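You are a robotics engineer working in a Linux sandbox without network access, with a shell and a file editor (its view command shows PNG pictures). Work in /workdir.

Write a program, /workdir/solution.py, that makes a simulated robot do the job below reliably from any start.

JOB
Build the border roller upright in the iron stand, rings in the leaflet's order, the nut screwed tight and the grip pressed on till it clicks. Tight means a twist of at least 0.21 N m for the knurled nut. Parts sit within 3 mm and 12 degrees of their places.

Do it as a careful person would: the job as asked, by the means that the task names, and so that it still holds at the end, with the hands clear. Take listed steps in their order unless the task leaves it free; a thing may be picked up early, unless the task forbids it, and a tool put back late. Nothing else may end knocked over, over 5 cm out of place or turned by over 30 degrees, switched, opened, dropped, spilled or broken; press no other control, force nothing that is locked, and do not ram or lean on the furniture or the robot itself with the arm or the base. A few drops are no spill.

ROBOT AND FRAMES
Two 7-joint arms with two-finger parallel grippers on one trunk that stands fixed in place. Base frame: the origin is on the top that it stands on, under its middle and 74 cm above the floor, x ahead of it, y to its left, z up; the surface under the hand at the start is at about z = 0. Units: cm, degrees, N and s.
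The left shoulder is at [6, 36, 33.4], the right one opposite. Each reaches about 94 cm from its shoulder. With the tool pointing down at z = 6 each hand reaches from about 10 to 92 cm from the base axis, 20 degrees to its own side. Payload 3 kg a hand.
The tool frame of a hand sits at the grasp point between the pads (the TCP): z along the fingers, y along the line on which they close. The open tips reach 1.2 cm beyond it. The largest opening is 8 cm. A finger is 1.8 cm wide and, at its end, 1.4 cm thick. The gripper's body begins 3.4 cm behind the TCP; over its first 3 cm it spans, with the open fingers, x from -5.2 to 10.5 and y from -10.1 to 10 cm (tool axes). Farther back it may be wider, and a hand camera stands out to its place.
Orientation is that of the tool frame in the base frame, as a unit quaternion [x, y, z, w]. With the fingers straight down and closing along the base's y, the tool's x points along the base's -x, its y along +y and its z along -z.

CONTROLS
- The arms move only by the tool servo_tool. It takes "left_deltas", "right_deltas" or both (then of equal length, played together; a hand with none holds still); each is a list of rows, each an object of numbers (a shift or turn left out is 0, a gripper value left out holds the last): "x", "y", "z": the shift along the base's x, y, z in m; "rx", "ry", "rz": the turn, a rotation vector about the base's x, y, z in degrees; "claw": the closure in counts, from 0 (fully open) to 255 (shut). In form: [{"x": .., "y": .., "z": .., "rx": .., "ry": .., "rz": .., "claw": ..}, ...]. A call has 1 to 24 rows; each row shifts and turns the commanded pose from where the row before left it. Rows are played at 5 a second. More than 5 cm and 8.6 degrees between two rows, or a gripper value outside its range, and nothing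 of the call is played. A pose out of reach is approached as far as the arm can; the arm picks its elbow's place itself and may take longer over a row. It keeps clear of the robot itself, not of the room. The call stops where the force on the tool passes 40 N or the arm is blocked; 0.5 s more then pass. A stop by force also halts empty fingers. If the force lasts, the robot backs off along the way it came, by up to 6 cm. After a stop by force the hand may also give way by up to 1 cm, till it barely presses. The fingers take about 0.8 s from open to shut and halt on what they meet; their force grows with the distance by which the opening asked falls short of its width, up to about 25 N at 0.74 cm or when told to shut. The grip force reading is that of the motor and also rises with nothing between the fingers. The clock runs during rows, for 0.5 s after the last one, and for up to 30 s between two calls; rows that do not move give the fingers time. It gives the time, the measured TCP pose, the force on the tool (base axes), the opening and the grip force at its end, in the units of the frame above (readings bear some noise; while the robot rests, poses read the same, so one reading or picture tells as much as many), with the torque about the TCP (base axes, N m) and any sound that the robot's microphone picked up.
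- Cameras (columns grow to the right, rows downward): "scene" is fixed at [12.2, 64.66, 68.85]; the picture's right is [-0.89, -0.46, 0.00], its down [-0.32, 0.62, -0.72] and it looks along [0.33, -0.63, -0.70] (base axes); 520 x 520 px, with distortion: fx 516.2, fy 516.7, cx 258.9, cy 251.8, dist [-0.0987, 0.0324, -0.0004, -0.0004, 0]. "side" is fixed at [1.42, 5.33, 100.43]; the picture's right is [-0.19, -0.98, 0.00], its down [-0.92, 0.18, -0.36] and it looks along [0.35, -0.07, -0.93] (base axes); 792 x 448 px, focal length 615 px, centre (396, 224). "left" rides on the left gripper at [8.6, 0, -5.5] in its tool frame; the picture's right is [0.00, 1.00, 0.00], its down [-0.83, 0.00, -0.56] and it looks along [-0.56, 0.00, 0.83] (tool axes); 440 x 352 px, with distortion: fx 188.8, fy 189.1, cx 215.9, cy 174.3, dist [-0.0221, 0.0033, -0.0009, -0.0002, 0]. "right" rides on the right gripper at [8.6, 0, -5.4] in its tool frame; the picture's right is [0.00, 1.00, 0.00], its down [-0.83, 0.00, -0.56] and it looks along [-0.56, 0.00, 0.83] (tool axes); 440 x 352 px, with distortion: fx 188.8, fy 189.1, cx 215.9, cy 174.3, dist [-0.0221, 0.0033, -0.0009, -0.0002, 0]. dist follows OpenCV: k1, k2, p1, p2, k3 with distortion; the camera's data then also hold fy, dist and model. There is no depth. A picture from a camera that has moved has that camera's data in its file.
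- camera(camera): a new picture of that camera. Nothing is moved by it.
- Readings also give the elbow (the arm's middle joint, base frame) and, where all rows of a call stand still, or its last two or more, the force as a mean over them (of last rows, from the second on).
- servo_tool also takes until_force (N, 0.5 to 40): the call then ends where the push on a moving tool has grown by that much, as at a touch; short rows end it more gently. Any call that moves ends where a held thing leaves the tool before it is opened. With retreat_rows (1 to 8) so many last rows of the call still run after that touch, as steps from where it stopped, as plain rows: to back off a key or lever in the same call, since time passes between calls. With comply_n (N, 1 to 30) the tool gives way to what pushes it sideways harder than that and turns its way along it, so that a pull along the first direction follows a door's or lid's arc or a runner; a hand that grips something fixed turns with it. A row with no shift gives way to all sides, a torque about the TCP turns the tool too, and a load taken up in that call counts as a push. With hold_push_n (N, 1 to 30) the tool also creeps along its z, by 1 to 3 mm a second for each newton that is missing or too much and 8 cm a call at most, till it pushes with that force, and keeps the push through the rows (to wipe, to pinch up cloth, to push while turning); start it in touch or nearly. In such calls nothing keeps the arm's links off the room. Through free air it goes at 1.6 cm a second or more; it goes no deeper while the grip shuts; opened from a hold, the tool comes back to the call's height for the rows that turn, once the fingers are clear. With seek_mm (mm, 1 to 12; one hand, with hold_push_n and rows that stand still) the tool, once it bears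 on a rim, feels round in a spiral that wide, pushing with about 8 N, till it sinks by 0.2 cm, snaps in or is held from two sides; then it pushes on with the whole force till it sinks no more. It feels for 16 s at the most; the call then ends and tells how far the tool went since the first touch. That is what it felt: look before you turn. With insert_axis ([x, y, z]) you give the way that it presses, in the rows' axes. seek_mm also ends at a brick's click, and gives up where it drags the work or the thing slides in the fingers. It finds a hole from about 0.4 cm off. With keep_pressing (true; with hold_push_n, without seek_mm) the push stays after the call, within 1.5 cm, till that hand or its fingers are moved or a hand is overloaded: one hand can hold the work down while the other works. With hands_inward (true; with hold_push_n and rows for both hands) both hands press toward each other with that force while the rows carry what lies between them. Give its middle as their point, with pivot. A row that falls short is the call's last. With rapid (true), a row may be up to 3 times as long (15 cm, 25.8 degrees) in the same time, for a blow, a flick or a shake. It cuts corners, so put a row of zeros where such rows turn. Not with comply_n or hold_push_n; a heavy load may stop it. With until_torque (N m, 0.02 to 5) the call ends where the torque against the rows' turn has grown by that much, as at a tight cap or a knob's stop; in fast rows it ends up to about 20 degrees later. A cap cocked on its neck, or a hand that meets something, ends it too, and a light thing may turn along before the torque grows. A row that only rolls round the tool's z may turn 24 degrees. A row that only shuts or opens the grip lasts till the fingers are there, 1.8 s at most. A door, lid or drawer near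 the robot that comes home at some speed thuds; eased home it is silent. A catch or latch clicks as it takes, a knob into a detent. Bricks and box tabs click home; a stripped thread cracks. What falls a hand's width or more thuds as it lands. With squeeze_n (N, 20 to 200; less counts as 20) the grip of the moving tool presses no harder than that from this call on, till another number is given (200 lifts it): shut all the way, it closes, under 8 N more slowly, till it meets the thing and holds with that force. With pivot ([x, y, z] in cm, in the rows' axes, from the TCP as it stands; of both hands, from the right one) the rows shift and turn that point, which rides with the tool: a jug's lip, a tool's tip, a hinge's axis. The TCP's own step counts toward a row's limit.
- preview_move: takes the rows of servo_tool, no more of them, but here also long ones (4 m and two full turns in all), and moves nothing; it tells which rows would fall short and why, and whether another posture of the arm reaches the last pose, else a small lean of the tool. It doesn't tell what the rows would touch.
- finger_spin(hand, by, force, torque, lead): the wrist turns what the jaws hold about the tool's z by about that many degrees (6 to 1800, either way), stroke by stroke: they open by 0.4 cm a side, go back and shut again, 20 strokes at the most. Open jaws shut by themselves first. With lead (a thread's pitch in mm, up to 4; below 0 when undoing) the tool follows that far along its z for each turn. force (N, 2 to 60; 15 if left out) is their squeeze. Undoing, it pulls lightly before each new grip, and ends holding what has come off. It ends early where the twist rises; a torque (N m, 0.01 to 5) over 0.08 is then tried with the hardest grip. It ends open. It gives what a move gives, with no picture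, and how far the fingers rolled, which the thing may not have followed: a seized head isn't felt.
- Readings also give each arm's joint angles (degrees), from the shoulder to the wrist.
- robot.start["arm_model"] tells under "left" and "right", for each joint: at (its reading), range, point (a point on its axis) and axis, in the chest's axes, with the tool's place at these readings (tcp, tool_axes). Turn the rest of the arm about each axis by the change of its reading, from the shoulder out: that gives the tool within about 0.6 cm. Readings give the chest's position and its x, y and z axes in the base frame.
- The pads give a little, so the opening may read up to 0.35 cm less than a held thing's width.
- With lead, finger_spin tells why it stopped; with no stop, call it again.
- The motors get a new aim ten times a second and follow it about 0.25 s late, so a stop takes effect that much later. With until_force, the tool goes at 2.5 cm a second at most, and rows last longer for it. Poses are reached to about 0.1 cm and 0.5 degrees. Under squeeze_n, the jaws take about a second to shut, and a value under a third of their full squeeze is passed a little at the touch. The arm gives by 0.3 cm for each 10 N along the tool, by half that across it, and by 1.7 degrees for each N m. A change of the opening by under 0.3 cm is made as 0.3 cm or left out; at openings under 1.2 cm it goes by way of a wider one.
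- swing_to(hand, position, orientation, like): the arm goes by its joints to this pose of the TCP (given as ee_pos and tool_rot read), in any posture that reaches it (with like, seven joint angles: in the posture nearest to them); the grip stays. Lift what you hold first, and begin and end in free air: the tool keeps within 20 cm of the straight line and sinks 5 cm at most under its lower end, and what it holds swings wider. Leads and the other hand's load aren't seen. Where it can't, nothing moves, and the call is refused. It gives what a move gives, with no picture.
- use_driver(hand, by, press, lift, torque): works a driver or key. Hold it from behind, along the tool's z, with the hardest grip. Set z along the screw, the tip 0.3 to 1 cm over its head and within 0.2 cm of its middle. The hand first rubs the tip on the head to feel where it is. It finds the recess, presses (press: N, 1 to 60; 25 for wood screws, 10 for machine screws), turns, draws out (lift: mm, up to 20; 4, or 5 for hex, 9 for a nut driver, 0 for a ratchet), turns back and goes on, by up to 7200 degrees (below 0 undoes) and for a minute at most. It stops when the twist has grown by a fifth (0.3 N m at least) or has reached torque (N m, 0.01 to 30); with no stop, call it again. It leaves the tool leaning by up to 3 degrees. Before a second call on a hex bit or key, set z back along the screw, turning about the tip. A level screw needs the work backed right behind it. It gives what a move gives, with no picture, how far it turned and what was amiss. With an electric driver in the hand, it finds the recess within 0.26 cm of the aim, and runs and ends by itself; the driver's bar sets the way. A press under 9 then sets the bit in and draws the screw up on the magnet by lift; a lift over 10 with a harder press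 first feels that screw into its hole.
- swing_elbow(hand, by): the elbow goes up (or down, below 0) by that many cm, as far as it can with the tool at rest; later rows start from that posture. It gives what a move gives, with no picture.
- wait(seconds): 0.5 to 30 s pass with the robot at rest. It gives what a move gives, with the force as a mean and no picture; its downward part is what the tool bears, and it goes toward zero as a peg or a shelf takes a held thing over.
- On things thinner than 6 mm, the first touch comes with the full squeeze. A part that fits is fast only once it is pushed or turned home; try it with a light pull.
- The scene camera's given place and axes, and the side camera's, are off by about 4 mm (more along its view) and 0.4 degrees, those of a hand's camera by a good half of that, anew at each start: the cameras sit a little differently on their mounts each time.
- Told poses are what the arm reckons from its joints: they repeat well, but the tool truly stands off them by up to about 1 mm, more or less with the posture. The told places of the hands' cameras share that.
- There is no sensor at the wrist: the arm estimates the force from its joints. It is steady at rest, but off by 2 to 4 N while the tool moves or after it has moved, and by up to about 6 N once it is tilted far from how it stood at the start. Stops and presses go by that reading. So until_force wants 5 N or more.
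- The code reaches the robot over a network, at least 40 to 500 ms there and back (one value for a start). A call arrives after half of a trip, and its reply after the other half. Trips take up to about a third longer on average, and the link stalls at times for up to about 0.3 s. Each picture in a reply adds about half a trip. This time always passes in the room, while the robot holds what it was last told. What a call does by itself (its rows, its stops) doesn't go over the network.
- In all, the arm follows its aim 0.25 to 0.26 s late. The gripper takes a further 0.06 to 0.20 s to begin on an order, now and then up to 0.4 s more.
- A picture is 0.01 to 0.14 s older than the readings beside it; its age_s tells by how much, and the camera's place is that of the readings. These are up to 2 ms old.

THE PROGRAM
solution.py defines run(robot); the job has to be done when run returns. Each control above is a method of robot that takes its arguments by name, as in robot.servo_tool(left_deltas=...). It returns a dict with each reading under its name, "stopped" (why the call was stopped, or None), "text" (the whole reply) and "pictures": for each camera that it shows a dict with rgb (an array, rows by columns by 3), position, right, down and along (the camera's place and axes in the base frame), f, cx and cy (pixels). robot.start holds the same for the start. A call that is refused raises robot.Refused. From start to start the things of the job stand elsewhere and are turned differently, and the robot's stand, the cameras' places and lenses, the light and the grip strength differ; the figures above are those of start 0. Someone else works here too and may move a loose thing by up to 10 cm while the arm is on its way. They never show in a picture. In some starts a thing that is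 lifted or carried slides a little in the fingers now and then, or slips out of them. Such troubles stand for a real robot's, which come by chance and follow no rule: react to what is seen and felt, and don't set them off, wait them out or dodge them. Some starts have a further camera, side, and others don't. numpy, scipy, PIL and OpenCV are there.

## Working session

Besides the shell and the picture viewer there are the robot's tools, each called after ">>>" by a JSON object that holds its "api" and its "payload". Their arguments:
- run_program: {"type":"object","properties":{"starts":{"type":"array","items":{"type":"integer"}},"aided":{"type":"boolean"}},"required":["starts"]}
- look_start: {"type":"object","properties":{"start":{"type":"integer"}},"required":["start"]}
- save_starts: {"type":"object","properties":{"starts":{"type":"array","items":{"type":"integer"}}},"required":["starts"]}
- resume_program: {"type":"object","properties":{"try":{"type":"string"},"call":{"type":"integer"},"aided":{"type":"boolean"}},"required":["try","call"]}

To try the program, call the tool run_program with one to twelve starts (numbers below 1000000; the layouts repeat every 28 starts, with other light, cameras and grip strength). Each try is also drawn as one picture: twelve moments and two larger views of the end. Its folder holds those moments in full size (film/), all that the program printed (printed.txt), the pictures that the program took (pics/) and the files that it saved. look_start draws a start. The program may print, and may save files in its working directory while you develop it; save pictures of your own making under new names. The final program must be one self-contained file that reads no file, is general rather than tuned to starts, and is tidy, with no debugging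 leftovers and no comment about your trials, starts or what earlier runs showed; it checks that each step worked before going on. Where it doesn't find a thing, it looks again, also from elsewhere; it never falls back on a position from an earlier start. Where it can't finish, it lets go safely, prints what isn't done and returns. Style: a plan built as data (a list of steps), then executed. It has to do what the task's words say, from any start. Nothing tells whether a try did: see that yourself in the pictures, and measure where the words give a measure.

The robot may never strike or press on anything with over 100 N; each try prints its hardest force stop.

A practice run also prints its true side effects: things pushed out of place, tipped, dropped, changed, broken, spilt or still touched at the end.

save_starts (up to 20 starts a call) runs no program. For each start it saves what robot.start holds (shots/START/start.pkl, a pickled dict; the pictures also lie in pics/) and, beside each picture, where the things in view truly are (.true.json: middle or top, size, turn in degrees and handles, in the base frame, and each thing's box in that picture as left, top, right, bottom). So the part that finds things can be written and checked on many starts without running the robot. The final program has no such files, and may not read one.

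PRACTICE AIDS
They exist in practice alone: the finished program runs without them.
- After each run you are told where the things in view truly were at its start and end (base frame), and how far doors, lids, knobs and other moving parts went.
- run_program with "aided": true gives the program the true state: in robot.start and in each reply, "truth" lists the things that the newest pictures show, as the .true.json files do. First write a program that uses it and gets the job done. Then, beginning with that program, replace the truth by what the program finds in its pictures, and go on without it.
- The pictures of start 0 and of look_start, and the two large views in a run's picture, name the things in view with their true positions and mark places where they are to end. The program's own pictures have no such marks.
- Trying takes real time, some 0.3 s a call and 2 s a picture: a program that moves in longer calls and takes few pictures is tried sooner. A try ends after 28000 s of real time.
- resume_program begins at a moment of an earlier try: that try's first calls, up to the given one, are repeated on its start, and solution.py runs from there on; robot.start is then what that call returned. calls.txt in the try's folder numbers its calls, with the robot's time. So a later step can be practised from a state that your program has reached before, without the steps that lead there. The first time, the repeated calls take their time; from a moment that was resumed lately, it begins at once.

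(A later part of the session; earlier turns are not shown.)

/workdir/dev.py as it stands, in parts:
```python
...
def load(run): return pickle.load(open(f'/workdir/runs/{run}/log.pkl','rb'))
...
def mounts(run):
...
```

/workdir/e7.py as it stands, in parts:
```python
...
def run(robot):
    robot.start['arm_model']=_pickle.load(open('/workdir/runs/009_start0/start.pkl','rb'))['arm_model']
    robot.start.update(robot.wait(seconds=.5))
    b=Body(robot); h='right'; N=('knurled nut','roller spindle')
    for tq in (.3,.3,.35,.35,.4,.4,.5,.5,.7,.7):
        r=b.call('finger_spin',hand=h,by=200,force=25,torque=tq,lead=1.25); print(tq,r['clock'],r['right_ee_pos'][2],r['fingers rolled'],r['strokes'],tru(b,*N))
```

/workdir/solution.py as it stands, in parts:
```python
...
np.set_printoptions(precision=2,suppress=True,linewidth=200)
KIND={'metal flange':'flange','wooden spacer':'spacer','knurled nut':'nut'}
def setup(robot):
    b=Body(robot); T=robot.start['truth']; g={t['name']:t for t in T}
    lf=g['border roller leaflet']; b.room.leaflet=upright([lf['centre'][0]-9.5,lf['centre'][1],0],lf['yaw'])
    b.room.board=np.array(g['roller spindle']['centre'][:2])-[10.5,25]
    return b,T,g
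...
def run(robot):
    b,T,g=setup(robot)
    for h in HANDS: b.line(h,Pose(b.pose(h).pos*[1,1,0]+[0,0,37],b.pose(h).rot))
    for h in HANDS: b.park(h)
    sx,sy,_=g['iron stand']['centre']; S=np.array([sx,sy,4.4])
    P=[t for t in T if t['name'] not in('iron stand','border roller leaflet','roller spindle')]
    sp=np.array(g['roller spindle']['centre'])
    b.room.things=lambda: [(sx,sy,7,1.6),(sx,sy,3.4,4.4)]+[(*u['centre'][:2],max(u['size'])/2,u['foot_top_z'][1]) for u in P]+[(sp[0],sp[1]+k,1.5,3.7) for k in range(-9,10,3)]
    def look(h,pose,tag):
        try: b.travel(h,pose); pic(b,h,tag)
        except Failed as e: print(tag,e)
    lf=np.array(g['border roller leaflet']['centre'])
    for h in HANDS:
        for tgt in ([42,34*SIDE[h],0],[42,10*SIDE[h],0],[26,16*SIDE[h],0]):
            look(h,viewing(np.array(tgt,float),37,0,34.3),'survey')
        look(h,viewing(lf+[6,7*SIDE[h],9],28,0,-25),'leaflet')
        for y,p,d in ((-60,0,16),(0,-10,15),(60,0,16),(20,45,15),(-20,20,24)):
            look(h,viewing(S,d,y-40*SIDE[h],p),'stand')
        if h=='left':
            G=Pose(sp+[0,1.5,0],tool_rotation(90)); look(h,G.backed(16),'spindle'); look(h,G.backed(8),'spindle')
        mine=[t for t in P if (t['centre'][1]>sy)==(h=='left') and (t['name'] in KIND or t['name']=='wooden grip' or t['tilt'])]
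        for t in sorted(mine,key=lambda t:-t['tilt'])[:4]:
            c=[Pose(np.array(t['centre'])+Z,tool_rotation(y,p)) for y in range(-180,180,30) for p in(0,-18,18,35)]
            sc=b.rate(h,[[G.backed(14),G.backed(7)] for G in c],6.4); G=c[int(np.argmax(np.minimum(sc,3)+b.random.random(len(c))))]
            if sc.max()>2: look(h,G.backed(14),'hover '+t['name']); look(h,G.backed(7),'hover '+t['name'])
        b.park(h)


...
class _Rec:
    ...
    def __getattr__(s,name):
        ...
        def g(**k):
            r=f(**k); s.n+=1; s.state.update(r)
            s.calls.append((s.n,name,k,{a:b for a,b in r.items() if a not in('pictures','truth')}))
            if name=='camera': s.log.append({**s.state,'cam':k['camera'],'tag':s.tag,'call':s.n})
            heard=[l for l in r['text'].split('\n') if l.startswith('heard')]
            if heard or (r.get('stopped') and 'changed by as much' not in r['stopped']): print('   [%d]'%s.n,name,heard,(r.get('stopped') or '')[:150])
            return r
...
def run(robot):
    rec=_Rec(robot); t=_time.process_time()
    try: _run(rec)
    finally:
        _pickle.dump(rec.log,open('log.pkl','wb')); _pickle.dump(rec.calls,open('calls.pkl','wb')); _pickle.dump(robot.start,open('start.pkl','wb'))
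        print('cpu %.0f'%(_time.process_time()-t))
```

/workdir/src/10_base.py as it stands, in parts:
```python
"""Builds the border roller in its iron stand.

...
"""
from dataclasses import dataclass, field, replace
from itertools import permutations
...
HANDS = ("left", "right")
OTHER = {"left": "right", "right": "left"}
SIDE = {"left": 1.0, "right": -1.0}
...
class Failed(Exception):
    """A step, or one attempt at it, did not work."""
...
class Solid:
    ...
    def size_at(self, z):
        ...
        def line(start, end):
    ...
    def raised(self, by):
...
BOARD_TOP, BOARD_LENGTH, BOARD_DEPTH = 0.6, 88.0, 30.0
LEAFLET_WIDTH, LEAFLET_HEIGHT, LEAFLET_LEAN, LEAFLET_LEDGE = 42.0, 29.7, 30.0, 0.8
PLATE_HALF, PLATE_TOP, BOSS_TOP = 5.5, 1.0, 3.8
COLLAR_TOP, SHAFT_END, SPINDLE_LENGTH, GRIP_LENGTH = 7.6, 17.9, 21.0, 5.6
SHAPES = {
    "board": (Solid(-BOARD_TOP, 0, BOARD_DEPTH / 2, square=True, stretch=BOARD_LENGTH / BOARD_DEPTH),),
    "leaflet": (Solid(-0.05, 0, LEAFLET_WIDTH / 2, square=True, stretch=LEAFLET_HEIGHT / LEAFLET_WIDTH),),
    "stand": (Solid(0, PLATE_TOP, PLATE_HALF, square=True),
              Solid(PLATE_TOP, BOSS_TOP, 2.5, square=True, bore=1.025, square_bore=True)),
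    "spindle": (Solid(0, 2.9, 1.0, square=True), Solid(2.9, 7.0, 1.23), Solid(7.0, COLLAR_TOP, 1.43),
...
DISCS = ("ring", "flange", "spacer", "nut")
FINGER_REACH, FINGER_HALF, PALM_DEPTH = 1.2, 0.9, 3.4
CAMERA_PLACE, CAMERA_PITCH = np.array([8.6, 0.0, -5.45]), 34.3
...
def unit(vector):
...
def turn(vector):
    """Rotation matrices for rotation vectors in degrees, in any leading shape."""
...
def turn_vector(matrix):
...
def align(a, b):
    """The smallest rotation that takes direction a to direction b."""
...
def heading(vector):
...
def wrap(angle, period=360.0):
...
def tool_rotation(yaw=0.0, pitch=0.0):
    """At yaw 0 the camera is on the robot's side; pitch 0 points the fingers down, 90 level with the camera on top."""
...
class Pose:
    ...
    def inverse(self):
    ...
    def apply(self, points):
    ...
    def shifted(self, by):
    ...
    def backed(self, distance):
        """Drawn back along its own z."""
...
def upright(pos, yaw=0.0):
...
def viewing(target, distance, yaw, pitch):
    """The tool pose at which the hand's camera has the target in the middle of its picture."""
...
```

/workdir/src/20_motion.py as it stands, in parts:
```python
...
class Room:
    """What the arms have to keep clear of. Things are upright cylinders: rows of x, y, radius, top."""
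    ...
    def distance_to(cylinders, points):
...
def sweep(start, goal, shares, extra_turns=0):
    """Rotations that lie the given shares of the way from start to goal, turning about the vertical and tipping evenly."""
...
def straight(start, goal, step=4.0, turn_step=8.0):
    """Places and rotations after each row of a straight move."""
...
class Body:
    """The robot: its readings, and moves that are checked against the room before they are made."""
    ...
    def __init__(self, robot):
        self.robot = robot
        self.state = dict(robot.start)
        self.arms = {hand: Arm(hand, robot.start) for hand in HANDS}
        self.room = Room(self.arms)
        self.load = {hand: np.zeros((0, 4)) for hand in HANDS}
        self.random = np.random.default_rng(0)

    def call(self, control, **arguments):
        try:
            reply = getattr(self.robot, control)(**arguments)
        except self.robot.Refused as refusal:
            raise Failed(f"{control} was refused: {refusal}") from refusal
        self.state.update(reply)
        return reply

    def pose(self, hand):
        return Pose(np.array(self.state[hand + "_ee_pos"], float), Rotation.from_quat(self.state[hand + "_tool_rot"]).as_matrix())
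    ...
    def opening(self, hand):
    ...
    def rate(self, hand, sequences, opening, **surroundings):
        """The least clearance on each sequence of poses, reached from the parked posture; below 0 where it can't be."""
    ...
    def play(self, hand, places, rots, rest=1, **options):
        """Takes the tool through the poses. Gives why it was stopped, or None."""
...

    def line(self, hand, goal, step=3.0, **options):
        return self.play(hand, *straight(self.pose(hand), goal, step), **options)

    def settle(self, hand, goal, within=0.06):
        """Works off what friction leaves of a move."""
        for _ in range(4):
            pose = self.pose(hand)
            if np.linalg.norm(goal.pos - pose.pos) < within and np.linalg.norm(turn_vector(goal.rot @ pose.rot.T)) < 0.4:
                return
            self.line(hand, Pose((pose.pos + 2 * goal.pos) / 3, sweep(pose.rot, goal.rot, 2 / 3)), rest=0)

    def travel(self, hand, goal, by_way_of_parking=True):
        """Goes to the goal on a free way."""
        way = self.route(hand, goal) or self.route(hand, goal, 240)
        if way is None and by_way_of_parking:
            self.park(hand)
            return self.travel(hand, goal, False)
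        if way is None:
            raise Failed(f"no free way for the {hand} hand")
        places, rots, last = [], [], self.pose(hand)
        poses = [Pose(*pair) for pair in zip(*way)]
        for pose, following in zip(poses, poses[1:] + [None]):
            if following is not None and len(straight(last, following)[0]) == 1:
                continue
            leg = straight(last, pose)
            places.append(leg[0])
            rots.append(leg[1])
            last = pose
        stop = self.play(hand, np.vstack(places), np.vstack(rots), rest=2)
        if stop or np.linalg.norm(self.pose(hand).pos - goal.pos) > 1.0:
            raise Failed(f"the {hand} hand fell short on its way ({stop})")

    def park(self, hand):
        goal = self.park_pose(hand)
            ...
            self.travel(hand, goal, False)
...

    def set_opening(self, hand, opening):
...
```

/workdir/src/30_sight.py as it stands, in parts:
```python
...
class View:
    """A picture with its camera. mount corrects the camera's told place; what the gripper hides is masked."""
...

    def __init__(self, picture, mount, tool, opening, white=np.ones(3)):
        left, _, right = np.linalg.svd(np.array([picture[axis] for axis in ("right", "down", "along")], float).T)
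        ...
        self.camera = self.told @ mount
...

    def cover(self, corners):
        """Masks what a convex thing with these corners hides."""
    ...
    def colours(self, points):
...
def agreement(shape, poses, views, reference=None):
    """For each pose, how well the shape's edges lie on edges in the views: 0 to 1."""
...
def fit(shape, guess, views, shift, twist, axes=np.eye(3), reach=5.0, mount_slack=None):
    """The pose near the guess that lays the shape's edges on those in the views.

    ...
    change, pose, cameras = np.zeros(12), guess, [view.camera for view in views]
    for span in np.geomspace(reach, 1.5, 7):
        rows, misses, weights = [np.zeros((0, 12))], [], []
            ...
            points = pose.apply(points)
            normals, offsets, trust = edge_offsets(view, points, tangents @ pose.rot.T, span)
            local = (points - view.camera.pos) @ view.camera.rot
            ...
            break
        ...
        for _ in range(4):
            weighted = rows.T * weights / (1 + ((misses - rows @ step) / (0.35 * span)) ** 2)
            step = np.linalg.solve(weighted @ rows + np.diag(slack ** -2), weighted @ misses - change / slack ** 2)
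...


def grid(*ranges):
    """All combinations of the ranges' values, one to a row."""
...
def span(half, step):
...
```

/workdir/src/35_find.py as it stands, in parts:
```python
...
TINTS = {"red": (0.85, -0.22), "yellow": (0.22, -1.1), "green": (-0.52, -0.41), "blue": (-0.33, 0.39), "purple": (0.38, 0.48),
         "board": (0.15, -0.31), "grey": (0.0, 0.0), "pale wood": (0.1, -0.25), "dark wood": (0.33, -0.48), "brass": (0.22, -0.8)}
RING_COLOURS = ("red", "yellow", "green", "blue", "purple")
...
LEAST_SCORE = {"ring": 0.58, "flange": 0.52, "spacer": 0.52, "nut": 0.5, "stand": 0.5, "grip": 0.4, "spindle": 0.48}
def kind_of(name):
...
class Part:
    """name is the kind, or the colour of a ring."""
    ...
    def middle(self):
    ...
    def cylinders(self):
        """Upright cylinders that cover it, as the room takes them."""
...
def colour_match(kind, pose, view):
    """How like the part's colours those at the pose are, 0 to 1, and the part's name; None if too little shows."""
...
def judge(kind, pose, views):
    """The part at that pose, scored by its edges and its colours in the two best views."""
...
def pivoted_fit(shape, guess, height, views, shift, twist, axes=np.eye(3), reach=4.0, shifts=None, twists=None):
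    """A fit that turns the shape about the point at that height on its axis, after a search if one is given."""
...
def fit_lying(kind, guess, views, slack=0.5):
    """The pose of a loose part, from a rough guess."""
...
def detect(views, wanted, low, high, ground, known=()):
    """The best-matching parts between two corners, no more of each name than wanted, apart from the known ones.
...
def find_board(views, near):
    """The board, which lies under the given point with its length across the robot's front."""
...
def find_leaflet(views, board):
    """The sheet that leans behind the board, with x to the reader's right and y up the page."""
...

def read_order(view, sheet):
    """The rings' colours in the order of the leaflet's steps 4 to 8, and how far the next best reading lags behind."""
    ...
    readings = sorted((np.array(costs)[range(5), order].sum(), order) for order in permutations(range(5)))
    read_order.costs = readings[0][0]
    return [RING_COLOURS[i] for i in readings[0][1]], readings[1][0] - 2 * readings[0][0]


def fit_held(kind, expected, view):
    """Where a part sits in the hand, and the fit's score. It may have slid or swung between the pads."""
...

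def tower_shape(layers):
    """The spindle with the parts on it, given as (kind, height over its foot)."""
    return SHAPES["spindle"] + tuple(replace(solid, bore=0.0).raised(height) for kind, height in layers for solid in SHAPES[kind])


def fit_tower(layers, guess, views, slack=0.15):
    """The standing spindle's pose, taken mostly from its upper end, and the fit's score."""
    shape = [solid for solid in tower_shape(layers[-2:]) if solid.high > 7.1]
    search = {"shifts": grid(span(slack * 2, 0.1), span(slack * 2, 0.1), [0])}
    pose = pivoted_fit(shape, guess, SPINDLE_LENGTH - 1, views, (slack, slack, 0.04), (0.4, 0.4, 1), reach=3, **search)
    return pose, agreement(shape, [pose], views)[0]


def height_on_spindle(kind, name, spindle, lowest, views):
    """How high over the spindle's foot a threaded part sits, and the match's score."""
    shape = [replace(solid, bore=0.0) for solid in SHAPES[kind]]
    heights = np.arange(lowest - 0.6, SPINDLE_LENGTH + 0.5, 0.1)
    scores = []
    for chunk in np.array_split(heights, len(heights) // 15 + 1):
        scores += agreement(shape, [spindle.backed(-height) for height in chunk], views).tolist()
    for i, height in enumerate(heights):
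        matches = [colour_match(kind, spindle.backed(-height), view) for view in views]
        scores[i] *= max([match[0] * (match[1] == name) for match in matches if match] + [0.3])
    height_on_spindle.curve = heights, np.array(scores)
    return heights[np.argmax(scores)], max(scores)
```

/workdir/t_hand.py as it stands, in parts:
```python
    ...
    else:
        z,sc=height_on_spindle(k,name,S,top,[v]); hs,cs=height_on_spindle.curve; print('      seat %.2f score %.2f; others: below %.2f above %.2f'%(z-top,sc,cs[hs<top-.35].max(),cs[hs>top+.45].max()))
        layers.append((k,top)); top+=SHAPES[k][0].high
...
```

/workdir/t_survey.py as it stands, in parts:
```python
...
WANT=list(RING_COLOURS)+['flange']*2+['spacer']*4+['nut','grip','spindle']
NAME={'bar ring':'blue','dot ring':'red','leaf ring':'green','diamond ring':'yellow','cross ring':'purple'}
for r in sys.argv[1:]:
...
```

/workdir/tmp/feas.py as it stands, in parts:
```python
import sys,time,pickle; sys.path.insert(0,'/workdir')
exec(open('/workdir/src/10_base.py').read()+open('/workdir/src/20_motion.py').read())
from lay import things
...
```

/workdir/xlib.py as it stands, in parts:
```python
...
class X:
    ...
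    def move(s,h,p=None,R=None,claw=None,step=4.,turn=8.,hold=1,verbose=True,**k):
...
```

View /workdir/tmp/a.png

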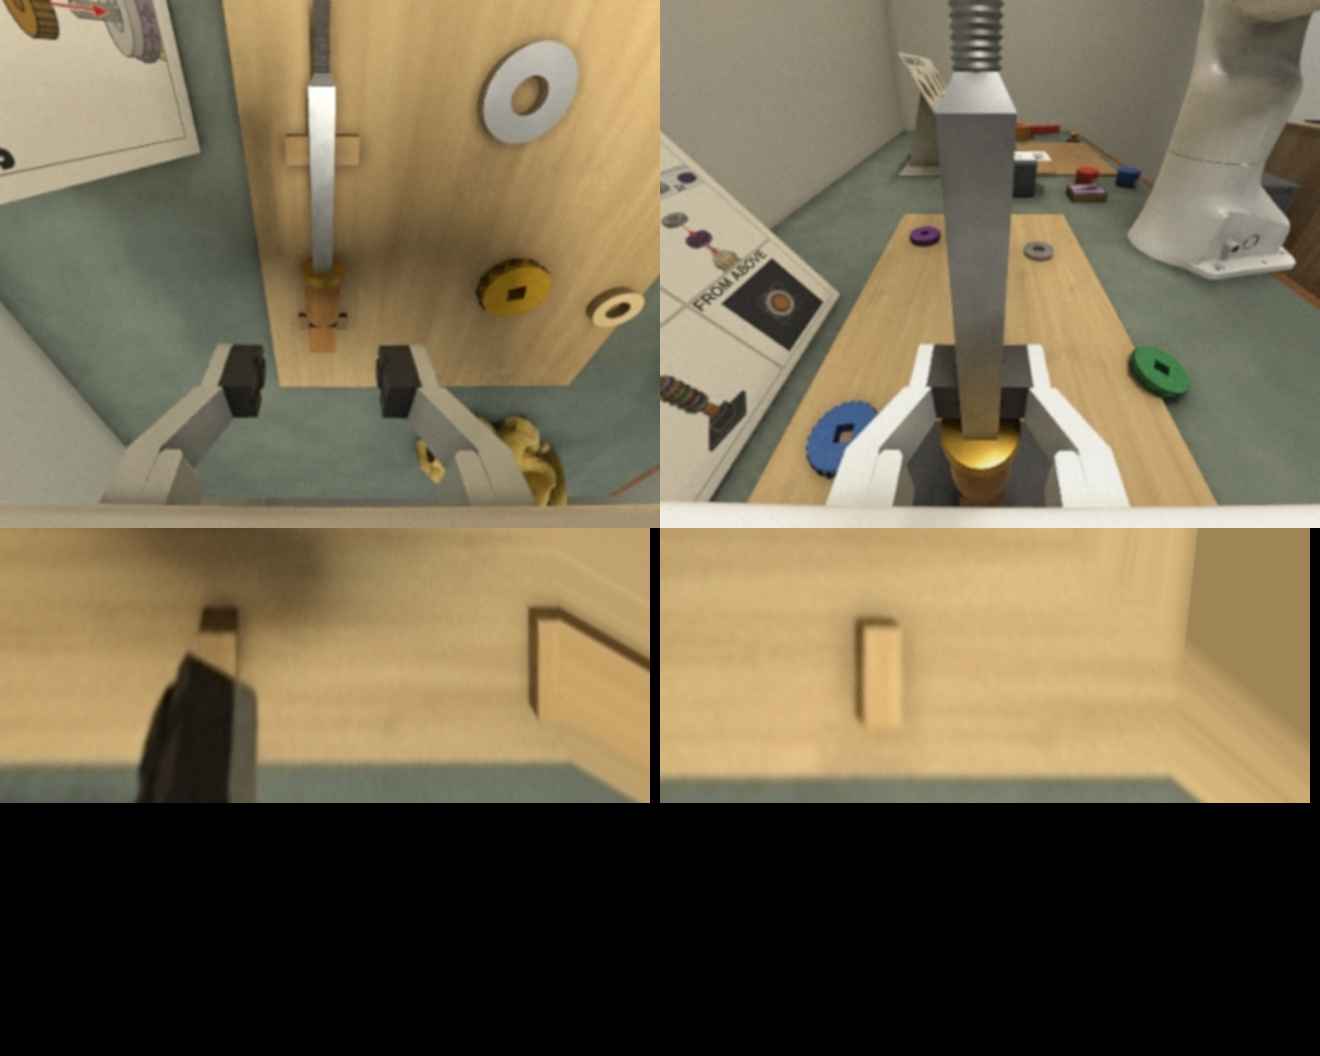

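```bash
cd /workdir && python3 - <<'E'
import re
p='src/20_motion.py'; s=open(p).read()
s=s.replace('''        self.random = np.random.default_rng(0)

''','''        self.random = np.random.default_rng(0)
        self.sounds = []

''')
s=s.replace('''        self.state.update(reply)
        return reply
''','''        self.state.update(reply)
        self.sounds += [line for line in reply["text"].splitlines() if line.startswith("heard")]
        return reply
''')
s=s.replace('''    def line(self, hand, goal, step=3.0, **options):
        return self.play(hand, *straight(self.pose(hand), goal, step), **options)
''','''    def line(self, hand, *goals, step=3.0):
        """Goes straight from goal to goal, through free air."""
        legs = [straight(start, goal, step) for start, goal in zip((self.pose(hand), *goals), goals)]
        stop = self.play(hand, *(np.vstack(both) for both in zip(*legs)), rest=2)
        if stop or np.linalg.norm(self.pose(hand).pos - goals[-1].pos) > 1.0:
            raise Failed(f"the {hand} hand fell short on its way ({stop})")

    def feel(self, hand, goal, step=0.3, force=6.0):
        """Goes slowly toward the goal and stops at a touch. Gives the way that is left."""
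        self.play(hand, *straight(self.pose(hand), goal, step), until_force=force)
        return np.linalg.norm(goal.pos - self.pose(hand).pos)

    def press_down(self, hand, force, rows=5, **options):
        self.call("servo_tool", **{hand + "_deltas": [{"x": 0.0}] * rows}, hold_push_n=force, insert_axis=[0, 0, -1], **options)
''')
s=s.replace('''        """Works off what friction leaves of a move."""''','''        """Works off what friction leaves of a move through free air."""''')
s=s.replace('''            self.line(hand, Pose((pose.pos + 2 * goal.pos) / 3, sweep(pose.rot, goal.rot, 2 / 3)), rest=0)
''','''            self.play(hand, *straight(pose, Pose((pose.pos + 2 * goal.pos) / 3, sweep(pose.rot, goal.rot, 2 / 3))), rest=0)
''')
a=s.index('        places, rots, last = [], [], self.pose(hand)'); b=s.index('    def park(self, hand):')
s=s[:a]+'''        poses, kept = [Pose(*pair) for pair in zip(*way)], [self.pose(hand)]
        for pose, following in zip(poses, poses[1:]):
            if len(straight(kept[-1], following)[0]) > 1:
                kept.append(pose)
        self.line(hand, *kept[1:], goal, step=4.0)

'''+s[b:]
s=s.replace('''        """Goes to the goal on a free way."""
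''','''        """Goes to the goal on a free way, with the other arm parked."""
        if by_way_of_parking:
            self.park(OTHER[hand])
''')
open(p,'w').write(s)
p='src/30_sight.py'; s=open(p).read()
s=s.replace("for span in np.geomspace(reach, 1.5, 7):","for window in np.geomspace(reach, 1.5, 7):").replace("tangents @ pose.rot.T, span)","tangents @ pose.rot.T, window)").replace("(0.35 * span)","(0.35 * window)")
if not s.endswith('\n'): s+='\n'
open(p,'w').write(s)
p='src/35_find.py'; s=open(p).read()
s=s.replace("    read_order.costs = readings[0][0]\n","")
a=s.index('def tower_shape(layers):')
s=s[:a]+'''def tower_shape(layers):
    """The spindle from its collar up, with the parts on it, which are given as (name, height over its foot)."""
    threaded = [replace(solid, bore=0.0).raised(height) for name, height in layers for solid in SHAPES[kind_of(name)]]
    return [*SHAPES["spindle"][2:], *threaded]


def fit_tower(layers, guess, views, slack=0.15):
    """The standing spindle's pose, taken mostly from its upper end, and the fit's score."""
    shape = tower_shape(layers)
    shifts = grid(span(slack * 2, 0.1), span(slack * 2, 0.1), [0])
    pose = pivoted_fit(shape, guess, SPINDLE_LENGTH - 1, views, (slack, slack, 0.04), (0.3, 0.3, 1), reach=3, shifts=shifts)
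    return pose, agreement(shape, [pose], views)[0]


def height_on_spindle(name, spindle, lowest, view):
    """How high over the spindle's foot a threaded part sits, and the match's score."""
    kind = kind_of(name)
    shape = [replace(solid, bore=0.0) for solid in SHAPES[kind]]
    found = []
    for height in np.arange(lowest - 0.6, SPINDLE_LENGTH + 0.3, 0.3):
        match = colour_match(kind, spindle.backed(-height), view)
        if match and match[1] == name and match[0] > 0.3:
            pose = fit(shape, spindle.backed(-height), [view], (0.06, 0.06, 0.2), (1, 1, 0), reach=2.5)
            found.append((agreement(shape, [pose], [view])[0] * match[0], pose.pos[2] - spindle.pos[2]))
    return max(found, default=(0.0, lowest))[::-1]
'''
open(p,'w').write(s)
E
cat > src/40_job.py <<'E'


# ---------------------------------------------------------------- what is known

PARTS = ("spindle", *RING_COLOURS, *["flange"] * 2, *["spacer"] * 4, "nut", "grip")
WIDTHS = {"spindle": 1.2, "ring": 4.55, "flange": 4.3, "spacer": 3.5, "nut": 2.9, "grip": 2.5}
OPENINGS = {"spindle": 4.0, "ring": 6.2, "flange": 6.0, "spacer": 5.2, "nut": 4.6, "grip": 4.4}
SURVEY_SPOTS = (((45, 34), (45, 10), (26, 16)), ((22, 44), (50, 44), (50, 20), (46, 0), (16, 4)))
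NUT_SEAT = 18.4
GRIP_SEAT = 19.5


@dataclass
class Hold:
    hand: str
    part: Part
    in_hand: Pose


class Job:
    """What is known of the workplace and the parts, and the looking that keeps it true."""

    def __init__(self, robot):
        self.body = Body(robot)
        self.body.room.things = self.obstacles
        self.mounts = {hand: Pose(np.zeros(3)) for hand in HANDS}
        self.whites = {hand: np.ones(3) for hand in HANDS}
        self.overview = []
        self.board = self.stand = self.order = self.hold = self.tower = None
        self.unbuilt, self.loose, self.rests, self.layers = list(PARTS), [], [], []
        self.hand = "left"
        self.clicked = False

    # ---- the room

    def ground(self, points, margin=0.0):
        """The height of the table, the board or the stand's plate under the points."""
        def over(pose, half):
            return (np.abs((np.asarray(points)[..., :2] - pose.pos[:2]) @ pose.rot[:2, :2]) < np.add(half, margin)).all(axis=-1)
        return BOARD_TOP * over(self.board, (BOARD_DEPTH / 2, BOARD_LENGTH / 2)) + PLATE_TOP * over(self.stand.pose, PLATE_HALF)

    def ground_for_parts(self, point):
        """The ground's height, or None on the leaflet, the stand's boss and other people's side of the table."""
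        across, _, front = self.body.room.leaflet.inverse().apply([*point, 1.0])
        if (abs(point[1] - self.board.pos[1]) > BOARD_LENGTH / 2 + 8 or (abs(across) < LEAFLET_WIDTH / 2 and front < 0)
                or np.linalg.norm(point - self.stand.pose.pos[:2]) < 3.5):
            return None
        return float(self.ground(point))

    def stack_top(self, layers=None):
        """The height over the spindle's foot at which the next part comes to rest."""
        return COLLAR_TOP + sum(SHAPES[kind_of(name)][-1].high for name, _ in (self.layers if layers is None else layers))

    def tower_cylinders(self, layers):
        x, y, foot = self.stand.pose.apply(PLATE_TOP * Z)
        tops = {1.5: COLLAR_TOP, 0.9: SPINDLE_LENGTH}
        for name, height in layers:
            tops[2.3 if kind_of(name) in DISCS[:3] else 1.5] = height + SHAPES[kind_of(name)][-1].high
        return [(x, y, radius, foot + top) for radius, top in tops.items()]

    def obstacles(self, without=None):
        things = self.rests + [cylinder for part in self.loose if part is not without for cylinder in part.cylinders()]
        things += self.stand.cylinders() if self.loose or self.tower else [(30, 0, 100, 4.5)]
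        return things + (self.tower_cylinders(self.layers) if self.tower else [])

    # ---- looking

    def look(self, hand, pose=None):
        if pose is not None:
            self.body.travel(hand, pose)
        picture = self.body.call("camera", camera=hand)["pictures"][hand]
        return View(picture, self.mounts[hand], self.body.pose(hand), self.body.opening(hand), self.whites[hand])

    def looks(self, hand, poses):
        """Views from those of the poses that the hand can get to."""
        self.body.park(OTHER[hand])
        return [self.look(hand, pose) for pose in poses if self.body.rate(hand, [[pose]], self.body.opening(hand))[0] > 1.5]

    def look_over(self, attempt):
        """Pairs of hands and views from above; each attempt looks from other places."""
        views = []
        for hand in (self.hand, OTHER[self.hand]):
            self.body.set_opening(hand, 8.0)
            spots = SURVEY_SPOTS[attempt % 2]
            strays = self.body.random.uniform(-1, 1, (len(spots), 3)) * [3, 3, 25] * (attempt > 0)
            poses = [viewing(np.array([x + dx, y * SIDE[hand] + dy, 0]), 37, yaw, CAMERA_PITCH)
                     for (x, y), (dx, dy, yaw) in zip(spots, strays)]
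            views += [(hand, view) for view in self.looks(hand, poses)]
            self.hand = hand
        return views

    def find_parts(self, needed=()):
        """Finds the stand and the parts that still lie about, looking from further places while one is missing."""
        found = []
        for attempt in range(4):
            views, self.overview = [view for _, view in self.overview or self.look_over(attempt)], []
            if attempt == 0:
                self.refit_stand(views)
            for view in views if self.tower else ():
                for x, y, radius, top in self.tower_cylinders(self.layers):
                    view.cover(np.vstack([circle(radius) + [x, y, z] for z in (7.0, top)]))
            missing = list((Counter(self.unbuilt) - Counter(part.name for part in found)).elements())
            found += detect(views, missing, (0, -62), (68, 58), self.ground_for_parts, found)
            names = [part.name for part in found]
            if len(found) == len(self.unbuilt) or (attempt and all(name in names for name in needed)):
                break
        self.loose = [self.laid_flat(part) for part in found]

    def refit_stand(self, views):
        """Follows the stand, should it have been moved."""
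        here = judge("stand", fit_lying("stand", self.stand.pose, views), views)
        if here.score < LEAST_SCORE["stand"] + 0.1:
            centre = self.stand.pose.pos[:2]
            here = max([here] + detect(views, ["stand"], centre - 14, centre + 14, lambda _: BOARD_TOP), key=lambda part: part.score)
        if here.score > 0.4:
            self.set_stand(here.pose)

    def set_stand(self, pose):
        self.stand = Part("stand", "stand", upright([*pose.pos[:2], BOARD_TOP], pose.yaw))
        if self.tower:
            self.tower = self.stand.pose.shifted(PLATE_TOP * Z)

    def laid_flat(self, part):
        """A disc that lies nearly flat on the ground does lie flat on it."""
        ground = float(self.ground(part.middle))
        if part.kind in DISCS and part.pose.tilt < 5 and abs(part.pose.pos[2] - ground) < 0.35:
            part.pose = Pose(np.array([*part.middle[:2], ground]), align(part.pose.axis, Z) @ part.pose.rot)
        return part

    def refit_loose(self, part, views):
        seen = judge(part.kind, fit_lying(part.kind, part.pose, views), views[-1:])
        if seen.name != part.name or seen.score < LEAST_SCORE[part.kind] - 0.05:
            raise Failed(f"the {title(part.name)} is no longer where it was seen")
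        part.pose = self.laid_flat(seen).pose

    def refit_held(self, view):
        """Measures how the held part sits in the fingers now, and masks it in the view."""
        hold = self.hold
        if not self.still_held():
            raise Failed(f"the {title(hold.part.name)} has slipped out of the fingers")
        hold.in_hand, _ = fit_held(hold.part.kind, hold.in_hand, view)
        self.take(hold)
        for solid in hold.part.shape:
            radius = max(solid.size, solid.size_at(solid.high)) * (1.42 if solid.square else 1) + 0.15
            view.cover((view.tool @ hold.in_hand).apply(np.vstack([circle(radius) + z * Z for z in (solid.low - 0.1, solid.high + 0.1)])))

    def refit_tower(self, view, layers=None):
        """Measures where the stud's tip stands, as this view's camera sees it."""
        layers = self.layers if layers is None else layers
        for slack in (0.15, 0.8):
            pose, score = fit_tower(layers, self.tower, [view], slack)
            if score > 0.45:
                self.tower = upright([*pose.apply(SPINDLE_LENGTH * Z)[:2], self.tower.pos[2]], self.tower.yaw)
                return
        raise Failed("the spindle is not seen where it stood")

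    def side_view(self, hand, height):
        """A look at the tower, from the given height over its foot up to the stud."""
        target = self.tower.apply(Z * (height + 0.35 * max(SPINDLE_LENGTH - height, 2)))
        self.body.set_opening(hand, 8.0)
        poses = [viewing(target, 18 + 0.35 * (SPINDLE_LENGTH - height), yaw, -25) for yaw in range(-120, 121, 20)]
        return self.look(hand, poses[self.easiest(hand, [[pose] for pose in poses])])

    # ---- holding

    def easiest(self, hand, sequences, **surroundings):
        """Which sequence of poses has room enough and asks for the least turning."""
        rooms = self.body.rate(hand, sequences, self.body.opening(hand), **surroundings)
        if rooms.max() < 0.3:
            raise Failed(f"the {hand} hand finds no room to work")
        here, natural = self.body.pose(hand).rot, tool_rotation(-35 * SIDE[hand])
        turning = [sum(np.linalg.norm(turn_vector(poses[0].rot @ rot.T)) for rot in (here, natural, natural)) for poses in sequences]
        return int(np.argmax(rooms.clip(None, 4) - np.array(turning) / 150 - 9 * (rooms < 0.3)))

    def take(self, hold):
        balls = hold.part.balls()
        self.hold, self.body.load[hold.hand] = hold, np.c_[hold.in_hand.apply(balls[:, :3]), balls[:, 3]]

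    def still_held(self):
        return abs(self.body.opening(self.hold.hand) - WIDTHS[self.hold.part.kind]) < 0.6

    def held_pose(self):
        return self.body.pose(self.hold.hand) @ self.hold.in_hand

    def tool_for(self, pose):
        """The tool pose that gives the held part that pose."""
        return pose @ self.hold.in_hand.inverse()

    def release(self):
        hold, self.hold = self.hold, None
        self.body.load[hold.hand] = np.zeros((0, 4))
        self.body.set_opening(hold.hand, OPENINGS[hold.part.kind])


def title(name):
    return name + " ring" if name in RING_COLOURS else name


def circle(radius):
    return turn(np.outer(np.arange(0, 360, 30), Z)) @ (radius * X)


# ---------------------------------------------------------------- picking up and laying down

TIP_GAP = 0.15
ROD_GRASP = {"spindle": 9.0, "grip": 3.7}
DISC_PITCHES = {0: 0.0, 18: 0.5, -18: 0.6, 35: 0.9}
GRASPS = {"spindle": {(180, 0): 0.0, (180, -12): 0.5},
          "grip": {(0, 30): 0.0, (0, 15): 0.2, (0, 45): 0.3, (180, -15): 0.7, (180, -30): 0.8, (180, 0): 0.9, (180, -45): 1.0, (0, 0): 1.2},
          **{kind: {(yaw, pitch): cost for yaw in range(-180, 180, 15) for pitch, cost in DISC_PITCHES.items()} for kind in DISCS}}


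def grasp_pose(job, part, yaw, pitch):
    """The tool pose that takes the part, and how far it had to be raised to keep the fingertips off the ground."""
    if part.kind in DISCS:
        reach = FINGER_REACH * np.cos(np.radians(pitch)) + FINGER_HALF * abs(np.sin(np.radians(pitch)))
        pose = Pose(part.pose.apply((reach + TIP_GAP) * Z), align(Z, part.pose.axis) @ tool_rotation(yaw, pitch))
    else:
        pose = Pose(part.pose.apply(ROD_GRASP[part.kind] * Z) + TIP_GAP * Z, tool_rotation(heading(part.pose.axis) + yaw, pitch))
    across = np.outer([-1, 1], [WIDTHS[part.kind] / 2, OPENINGS[part.kind] / 2 + 1.4]).ravel()
    tips = pose.apply(grid([-FINGER_HALF, FINGER_HALF], across, [FINGER_REACH]))
    lift = max(0.0, (job.ground(tips, 0.2) + TIP_GAP - tips[:, 2]).max())
    return pose.shifted(lift * Z), lift


def best_grasp(job, part, things):
    """(merit, room, hand, (yaw, pitch)) of the best way to take the part."""
    ways, options = GRASPS[part.kind], []
    poses, lifts = zip(*(grasp_pose(job, part, *way) for way in ways))
    for hand in sorted(HANDS, key=lambda hand: -SIDE[hand] * part.middle[1]):
        rooms = job.body.rate(hand, [[pose.backed(9), pose.backed(4), pose] for pose in poses], OPENINGS[part.kind], things=things)
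        far = np.linalg.norm(part.middle - job.body.arms[hand].shoulder)
        for (way, cost), pose, lift, room in zip(ways.items(), poses, lifts, rooms):
            awkward = abs(wrap(heading(pose.rot[:, 1]) - 90 + 30 * SIDE[hand])) / 300 + far / 80
            merit = min(room, 2.5) + 2 * min(room - 1, 0) - cost - awkward - 8 * lift * (part.kind in DISCS)
            options.append((merit + job.body.random.uniform(0, 0.05), room, hand, way))
        if max(options)[1] >= 2.5 and ways[max(options)[3]] == 0:
            break
    return max(options)


def pick_up(job, part):
    body = job.body
    _, room, hand, way = best_grasp(job, part, job.obstacles(part))
    if room < -0.5:
        raise Failed(f"there is no room to take the {title(part.name)}")
    job.hand, views = hand, []
    body.set_opening(hand, OPENINGS[part.kind])
    body.travel(hand, grasp_pose(job, part, *way)[0].backed(9))
    for distance in (4.0, 2.0):
        views.append(job.look(hand))
        job.refit_loose(part, views)
        grasp, _ = grasp_pose(job, part, *way)
        if distance > 3:
            body.line(hand, grasp.backed(distance))
    body.settle(hand, grasp.backed(4.0), 0.1)
    if body.feel(hand, grasp, 0.4, 7.0) > 0.35:
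        body.line(hand, grasp.backed(6))
        raise Failed(f"something is in the way of the fingers at the {title(part.name)}")
    in_hand = body.pose(hand).inverse() @ part.pose
    body.set_opening(hand, 0.0)
    job.take(Hold(hand, part, in_hand.shifted(-Y * in_hand.apply(Z * ROD_GRASP.get(part.kind, 0.5))[1])))
    if not job.still_held():
        job.release()
        body.line(hand, grasp.backed(6))
        raise Failed(f"the fingers missed the {title(part.name)}")
    job.loose.remove(part)
    body.line(hand, grasp.shifted(1.5 * Z), grasp.backed(6).shifted(1.5 * Z), step=1.5)


def fetch(job, name):
    """Takes up a part of that name, the easiest to get at."""
    if name not in [part.name for part in job.loose]:
        job.find_parts([name])
    parts = [part for part in job.loose if part.name == name]
    if not parts:
        raise Failed(f"the {title(name)} is nowhere to be seen")
    pick_up(job, max(parts, key=lambda part: best_grasp(job, part, job.obstacles(part))[0]) if parts[1:] else parts[0])


def lay_down(job):
    """Sets the held part on a free spot of the board, well away from the stand."""
    body, hand, part = job.body, job.hold.hand, job.hold.part
    spots = job.board.apply(grid(np.arange(-11, 7, 2.0), span(38, 2), [0]))
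    things = [(*thing[:3], 9) for thing in job.obstacles()] + [(*job.stand.pose.pos[:2], 11, 9)]
    options = []
    for yaw in range(0, 360, 45):
        rot = turn(Z * yaw) @ (np.eye(3) if part.kind in DISCS else part.pose.rot)
        origin = np.zeros(3) if part.kind in DISCS else 1.3 * Z - rot[:, 2] * ROD_GRASP[part.kind]
        balls = part.balls()
        gaps = (Room.distance_to(things, spots[:, None] + origin + balls[:, :3] @ rot.T) - balls[:, 3]).min(axis=1)
        merit = gaps.clip(None, 6) - np.linalg.norm(spots - body.pose(hand).pos, axis=1) / 25
        options += [Pose(spots[i] + origin, rot) for i in np.argsort(-merit)[:3]]
    goal = options[job.easiest(hand, [[job.tool_for(pose).shifted(5 * Z), job.tool_for(pose)] for pose in options])]
    job.refit_held(job.look(hand, job.tool_for(goal).shifted(5 * Z)))
    body.feel(hand, job.tool_for(goal).shifted(-0.1 * Z))
    part.pose = job.held_pose()
    job.release()
    body.line(hand, body.pose(hand).backed(6))
    job.loose.append(job.laid_flat(part))


# ---------------------------------------------------------------- the steps

def clear_the_view(job):
    body = job.body
    for hand in HANDS:
        body.line(hand, body.pose(hand).shifted(Z * max(37 - body.pose(hand).pos[2], 0)))
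    for hand in HANDS:
        body.park(hand)


def find_workplace(job):
    """Finds the stand, the board and the leaflet, and takes each camera's colour cast from the board."""
    for attempt in range(3):
        job.overview += job.look_over(attempt)
        views = [view for _, view in job.overview]
        for stand in detect(views, ["stand"], (15, -35), (60, 35), lambda _: BOARD_TOP):
            board = find_board(views, stand.pose.pos)
            sheet = find_leaflet(views, board)
            if min(agreement(SHAPES["board"], [board], views), agreement(SHAPES["leaflet"], [sheet], views)) < 0.35:
                continue
            job.board, job.body.room.board, job.body.room.leaflet = board, board.pos[:2], sheet
            job.set_stand(stand.pose)
            wood = board.apply(grid(span(BOARD_DEPTH / 2 - 2, 2), span(BOARD_LENGTH / 2 - 2, 2), [0]))
            for hand in HANDS:
                colour = np.median(np.vstack([view.colours(wood) for owner, view in job.overview if owner == hand]), axis=0)
                job.whites[hand] = (colour + 8) / np.exp(np.insert(TINTS["board"], 1, 0))
            return
    raise Failed("the stand, the board or the leaflet is not to be seen")


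def calibrate_cameras(job):
    """Learns how each camera really sits on its hand, from several views of the stand."""
    for hand in (job.hand, OTHER[job.hand]):
        target = job.stand.pose.apply(BOSS_TOP * Z)
        angles = ((-60, 0, 16), (0, -10, 15), (60, 0, 16), (20, 45, 15), (-20, 20, 24))
        views = job.looks(hand, [viewing(target, distance, yaw - 40 * SIDE[hand], pitch) for yaw, pitch, distance in angles])
        pose = fit(SHAPES["stand"], job.stand.pose, views, (0.5, 0.5, 0.05), (0.05, 0.05, 3), reach=7, mount_slack=(0.25, 0.3))
        if len(views) < 3 or min(agreement(SHAPES["stand"], [pose], [view])[0] for view in views) < 0.3:
            raise Failed("the stand is not where it was seen")
        job.hand, job.mounts[hand] = hand, views[0].told.inverse() @ views[0].camera
        job.set_stand(pose)
    for hand, view in job.overview:
        view.camera, view.white = view.told @ job.mounts[hand], job.whites[hand]


def read_leaflet(job):
    sheet = job.body.room.leaflet
    for hand, aside, distance in ((job.hand, 7, 28), (OTHER[job.hand], 7, 28), (job.hand, 0, 31), (OTHER[job.hand], -3, 25)):
        for view in job.looks(hand, [viewing(sheet.pos + [8, aside * SIDE[hand], 9], distance, 0, -25)]):
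            seen = pivoted_fit(SHAPES["leaflet"], sheet, 0, [view], 0.3, 1, sheet.rot, shifts=grid(span(2, 0.2), span(2, 0.2), [0]))
            order, margin = read_order(view, seen)
            if margin > 0.3:
                job.order = order
                print("The leaflet's order of rings:", ", ".join(order))
                return
    raise Failed("the rings' order can't be read")


def find_all_parts(job):
    job.find_parts(PARTS)
    for spindle in [part for part in job.loose if part.kind == "spindle"]:
        job.rests = [(*spindle.pose.apply(along * Z)[:2], 2.2, 1.7) for along in (1.5, 14.8)]


def make_room(job):
    """Moves the parts that the finished stack would hem in."""
    tower = job.tower_cylinders([("flange", NUT_SEAT - 0.8)])
    for part in [part for part in job.loose if part.kind != "spindle"]:
        if np.linalg.norm(part.middle - job.stand.pose.pos) < 18 and best_grasp(job, part, job.obstacles(part) + tower)[1] < 1.0:
            if best_grasp(job, part, job.obstacles(part))[1] > 1.0:
                pick_up(job, part)
                lay_down(job)


def erect_spindle(job):
    body = job.body
    fetch(job, "spindle")
    hand = job.hold.hand

    def over_socket(yaw, height):
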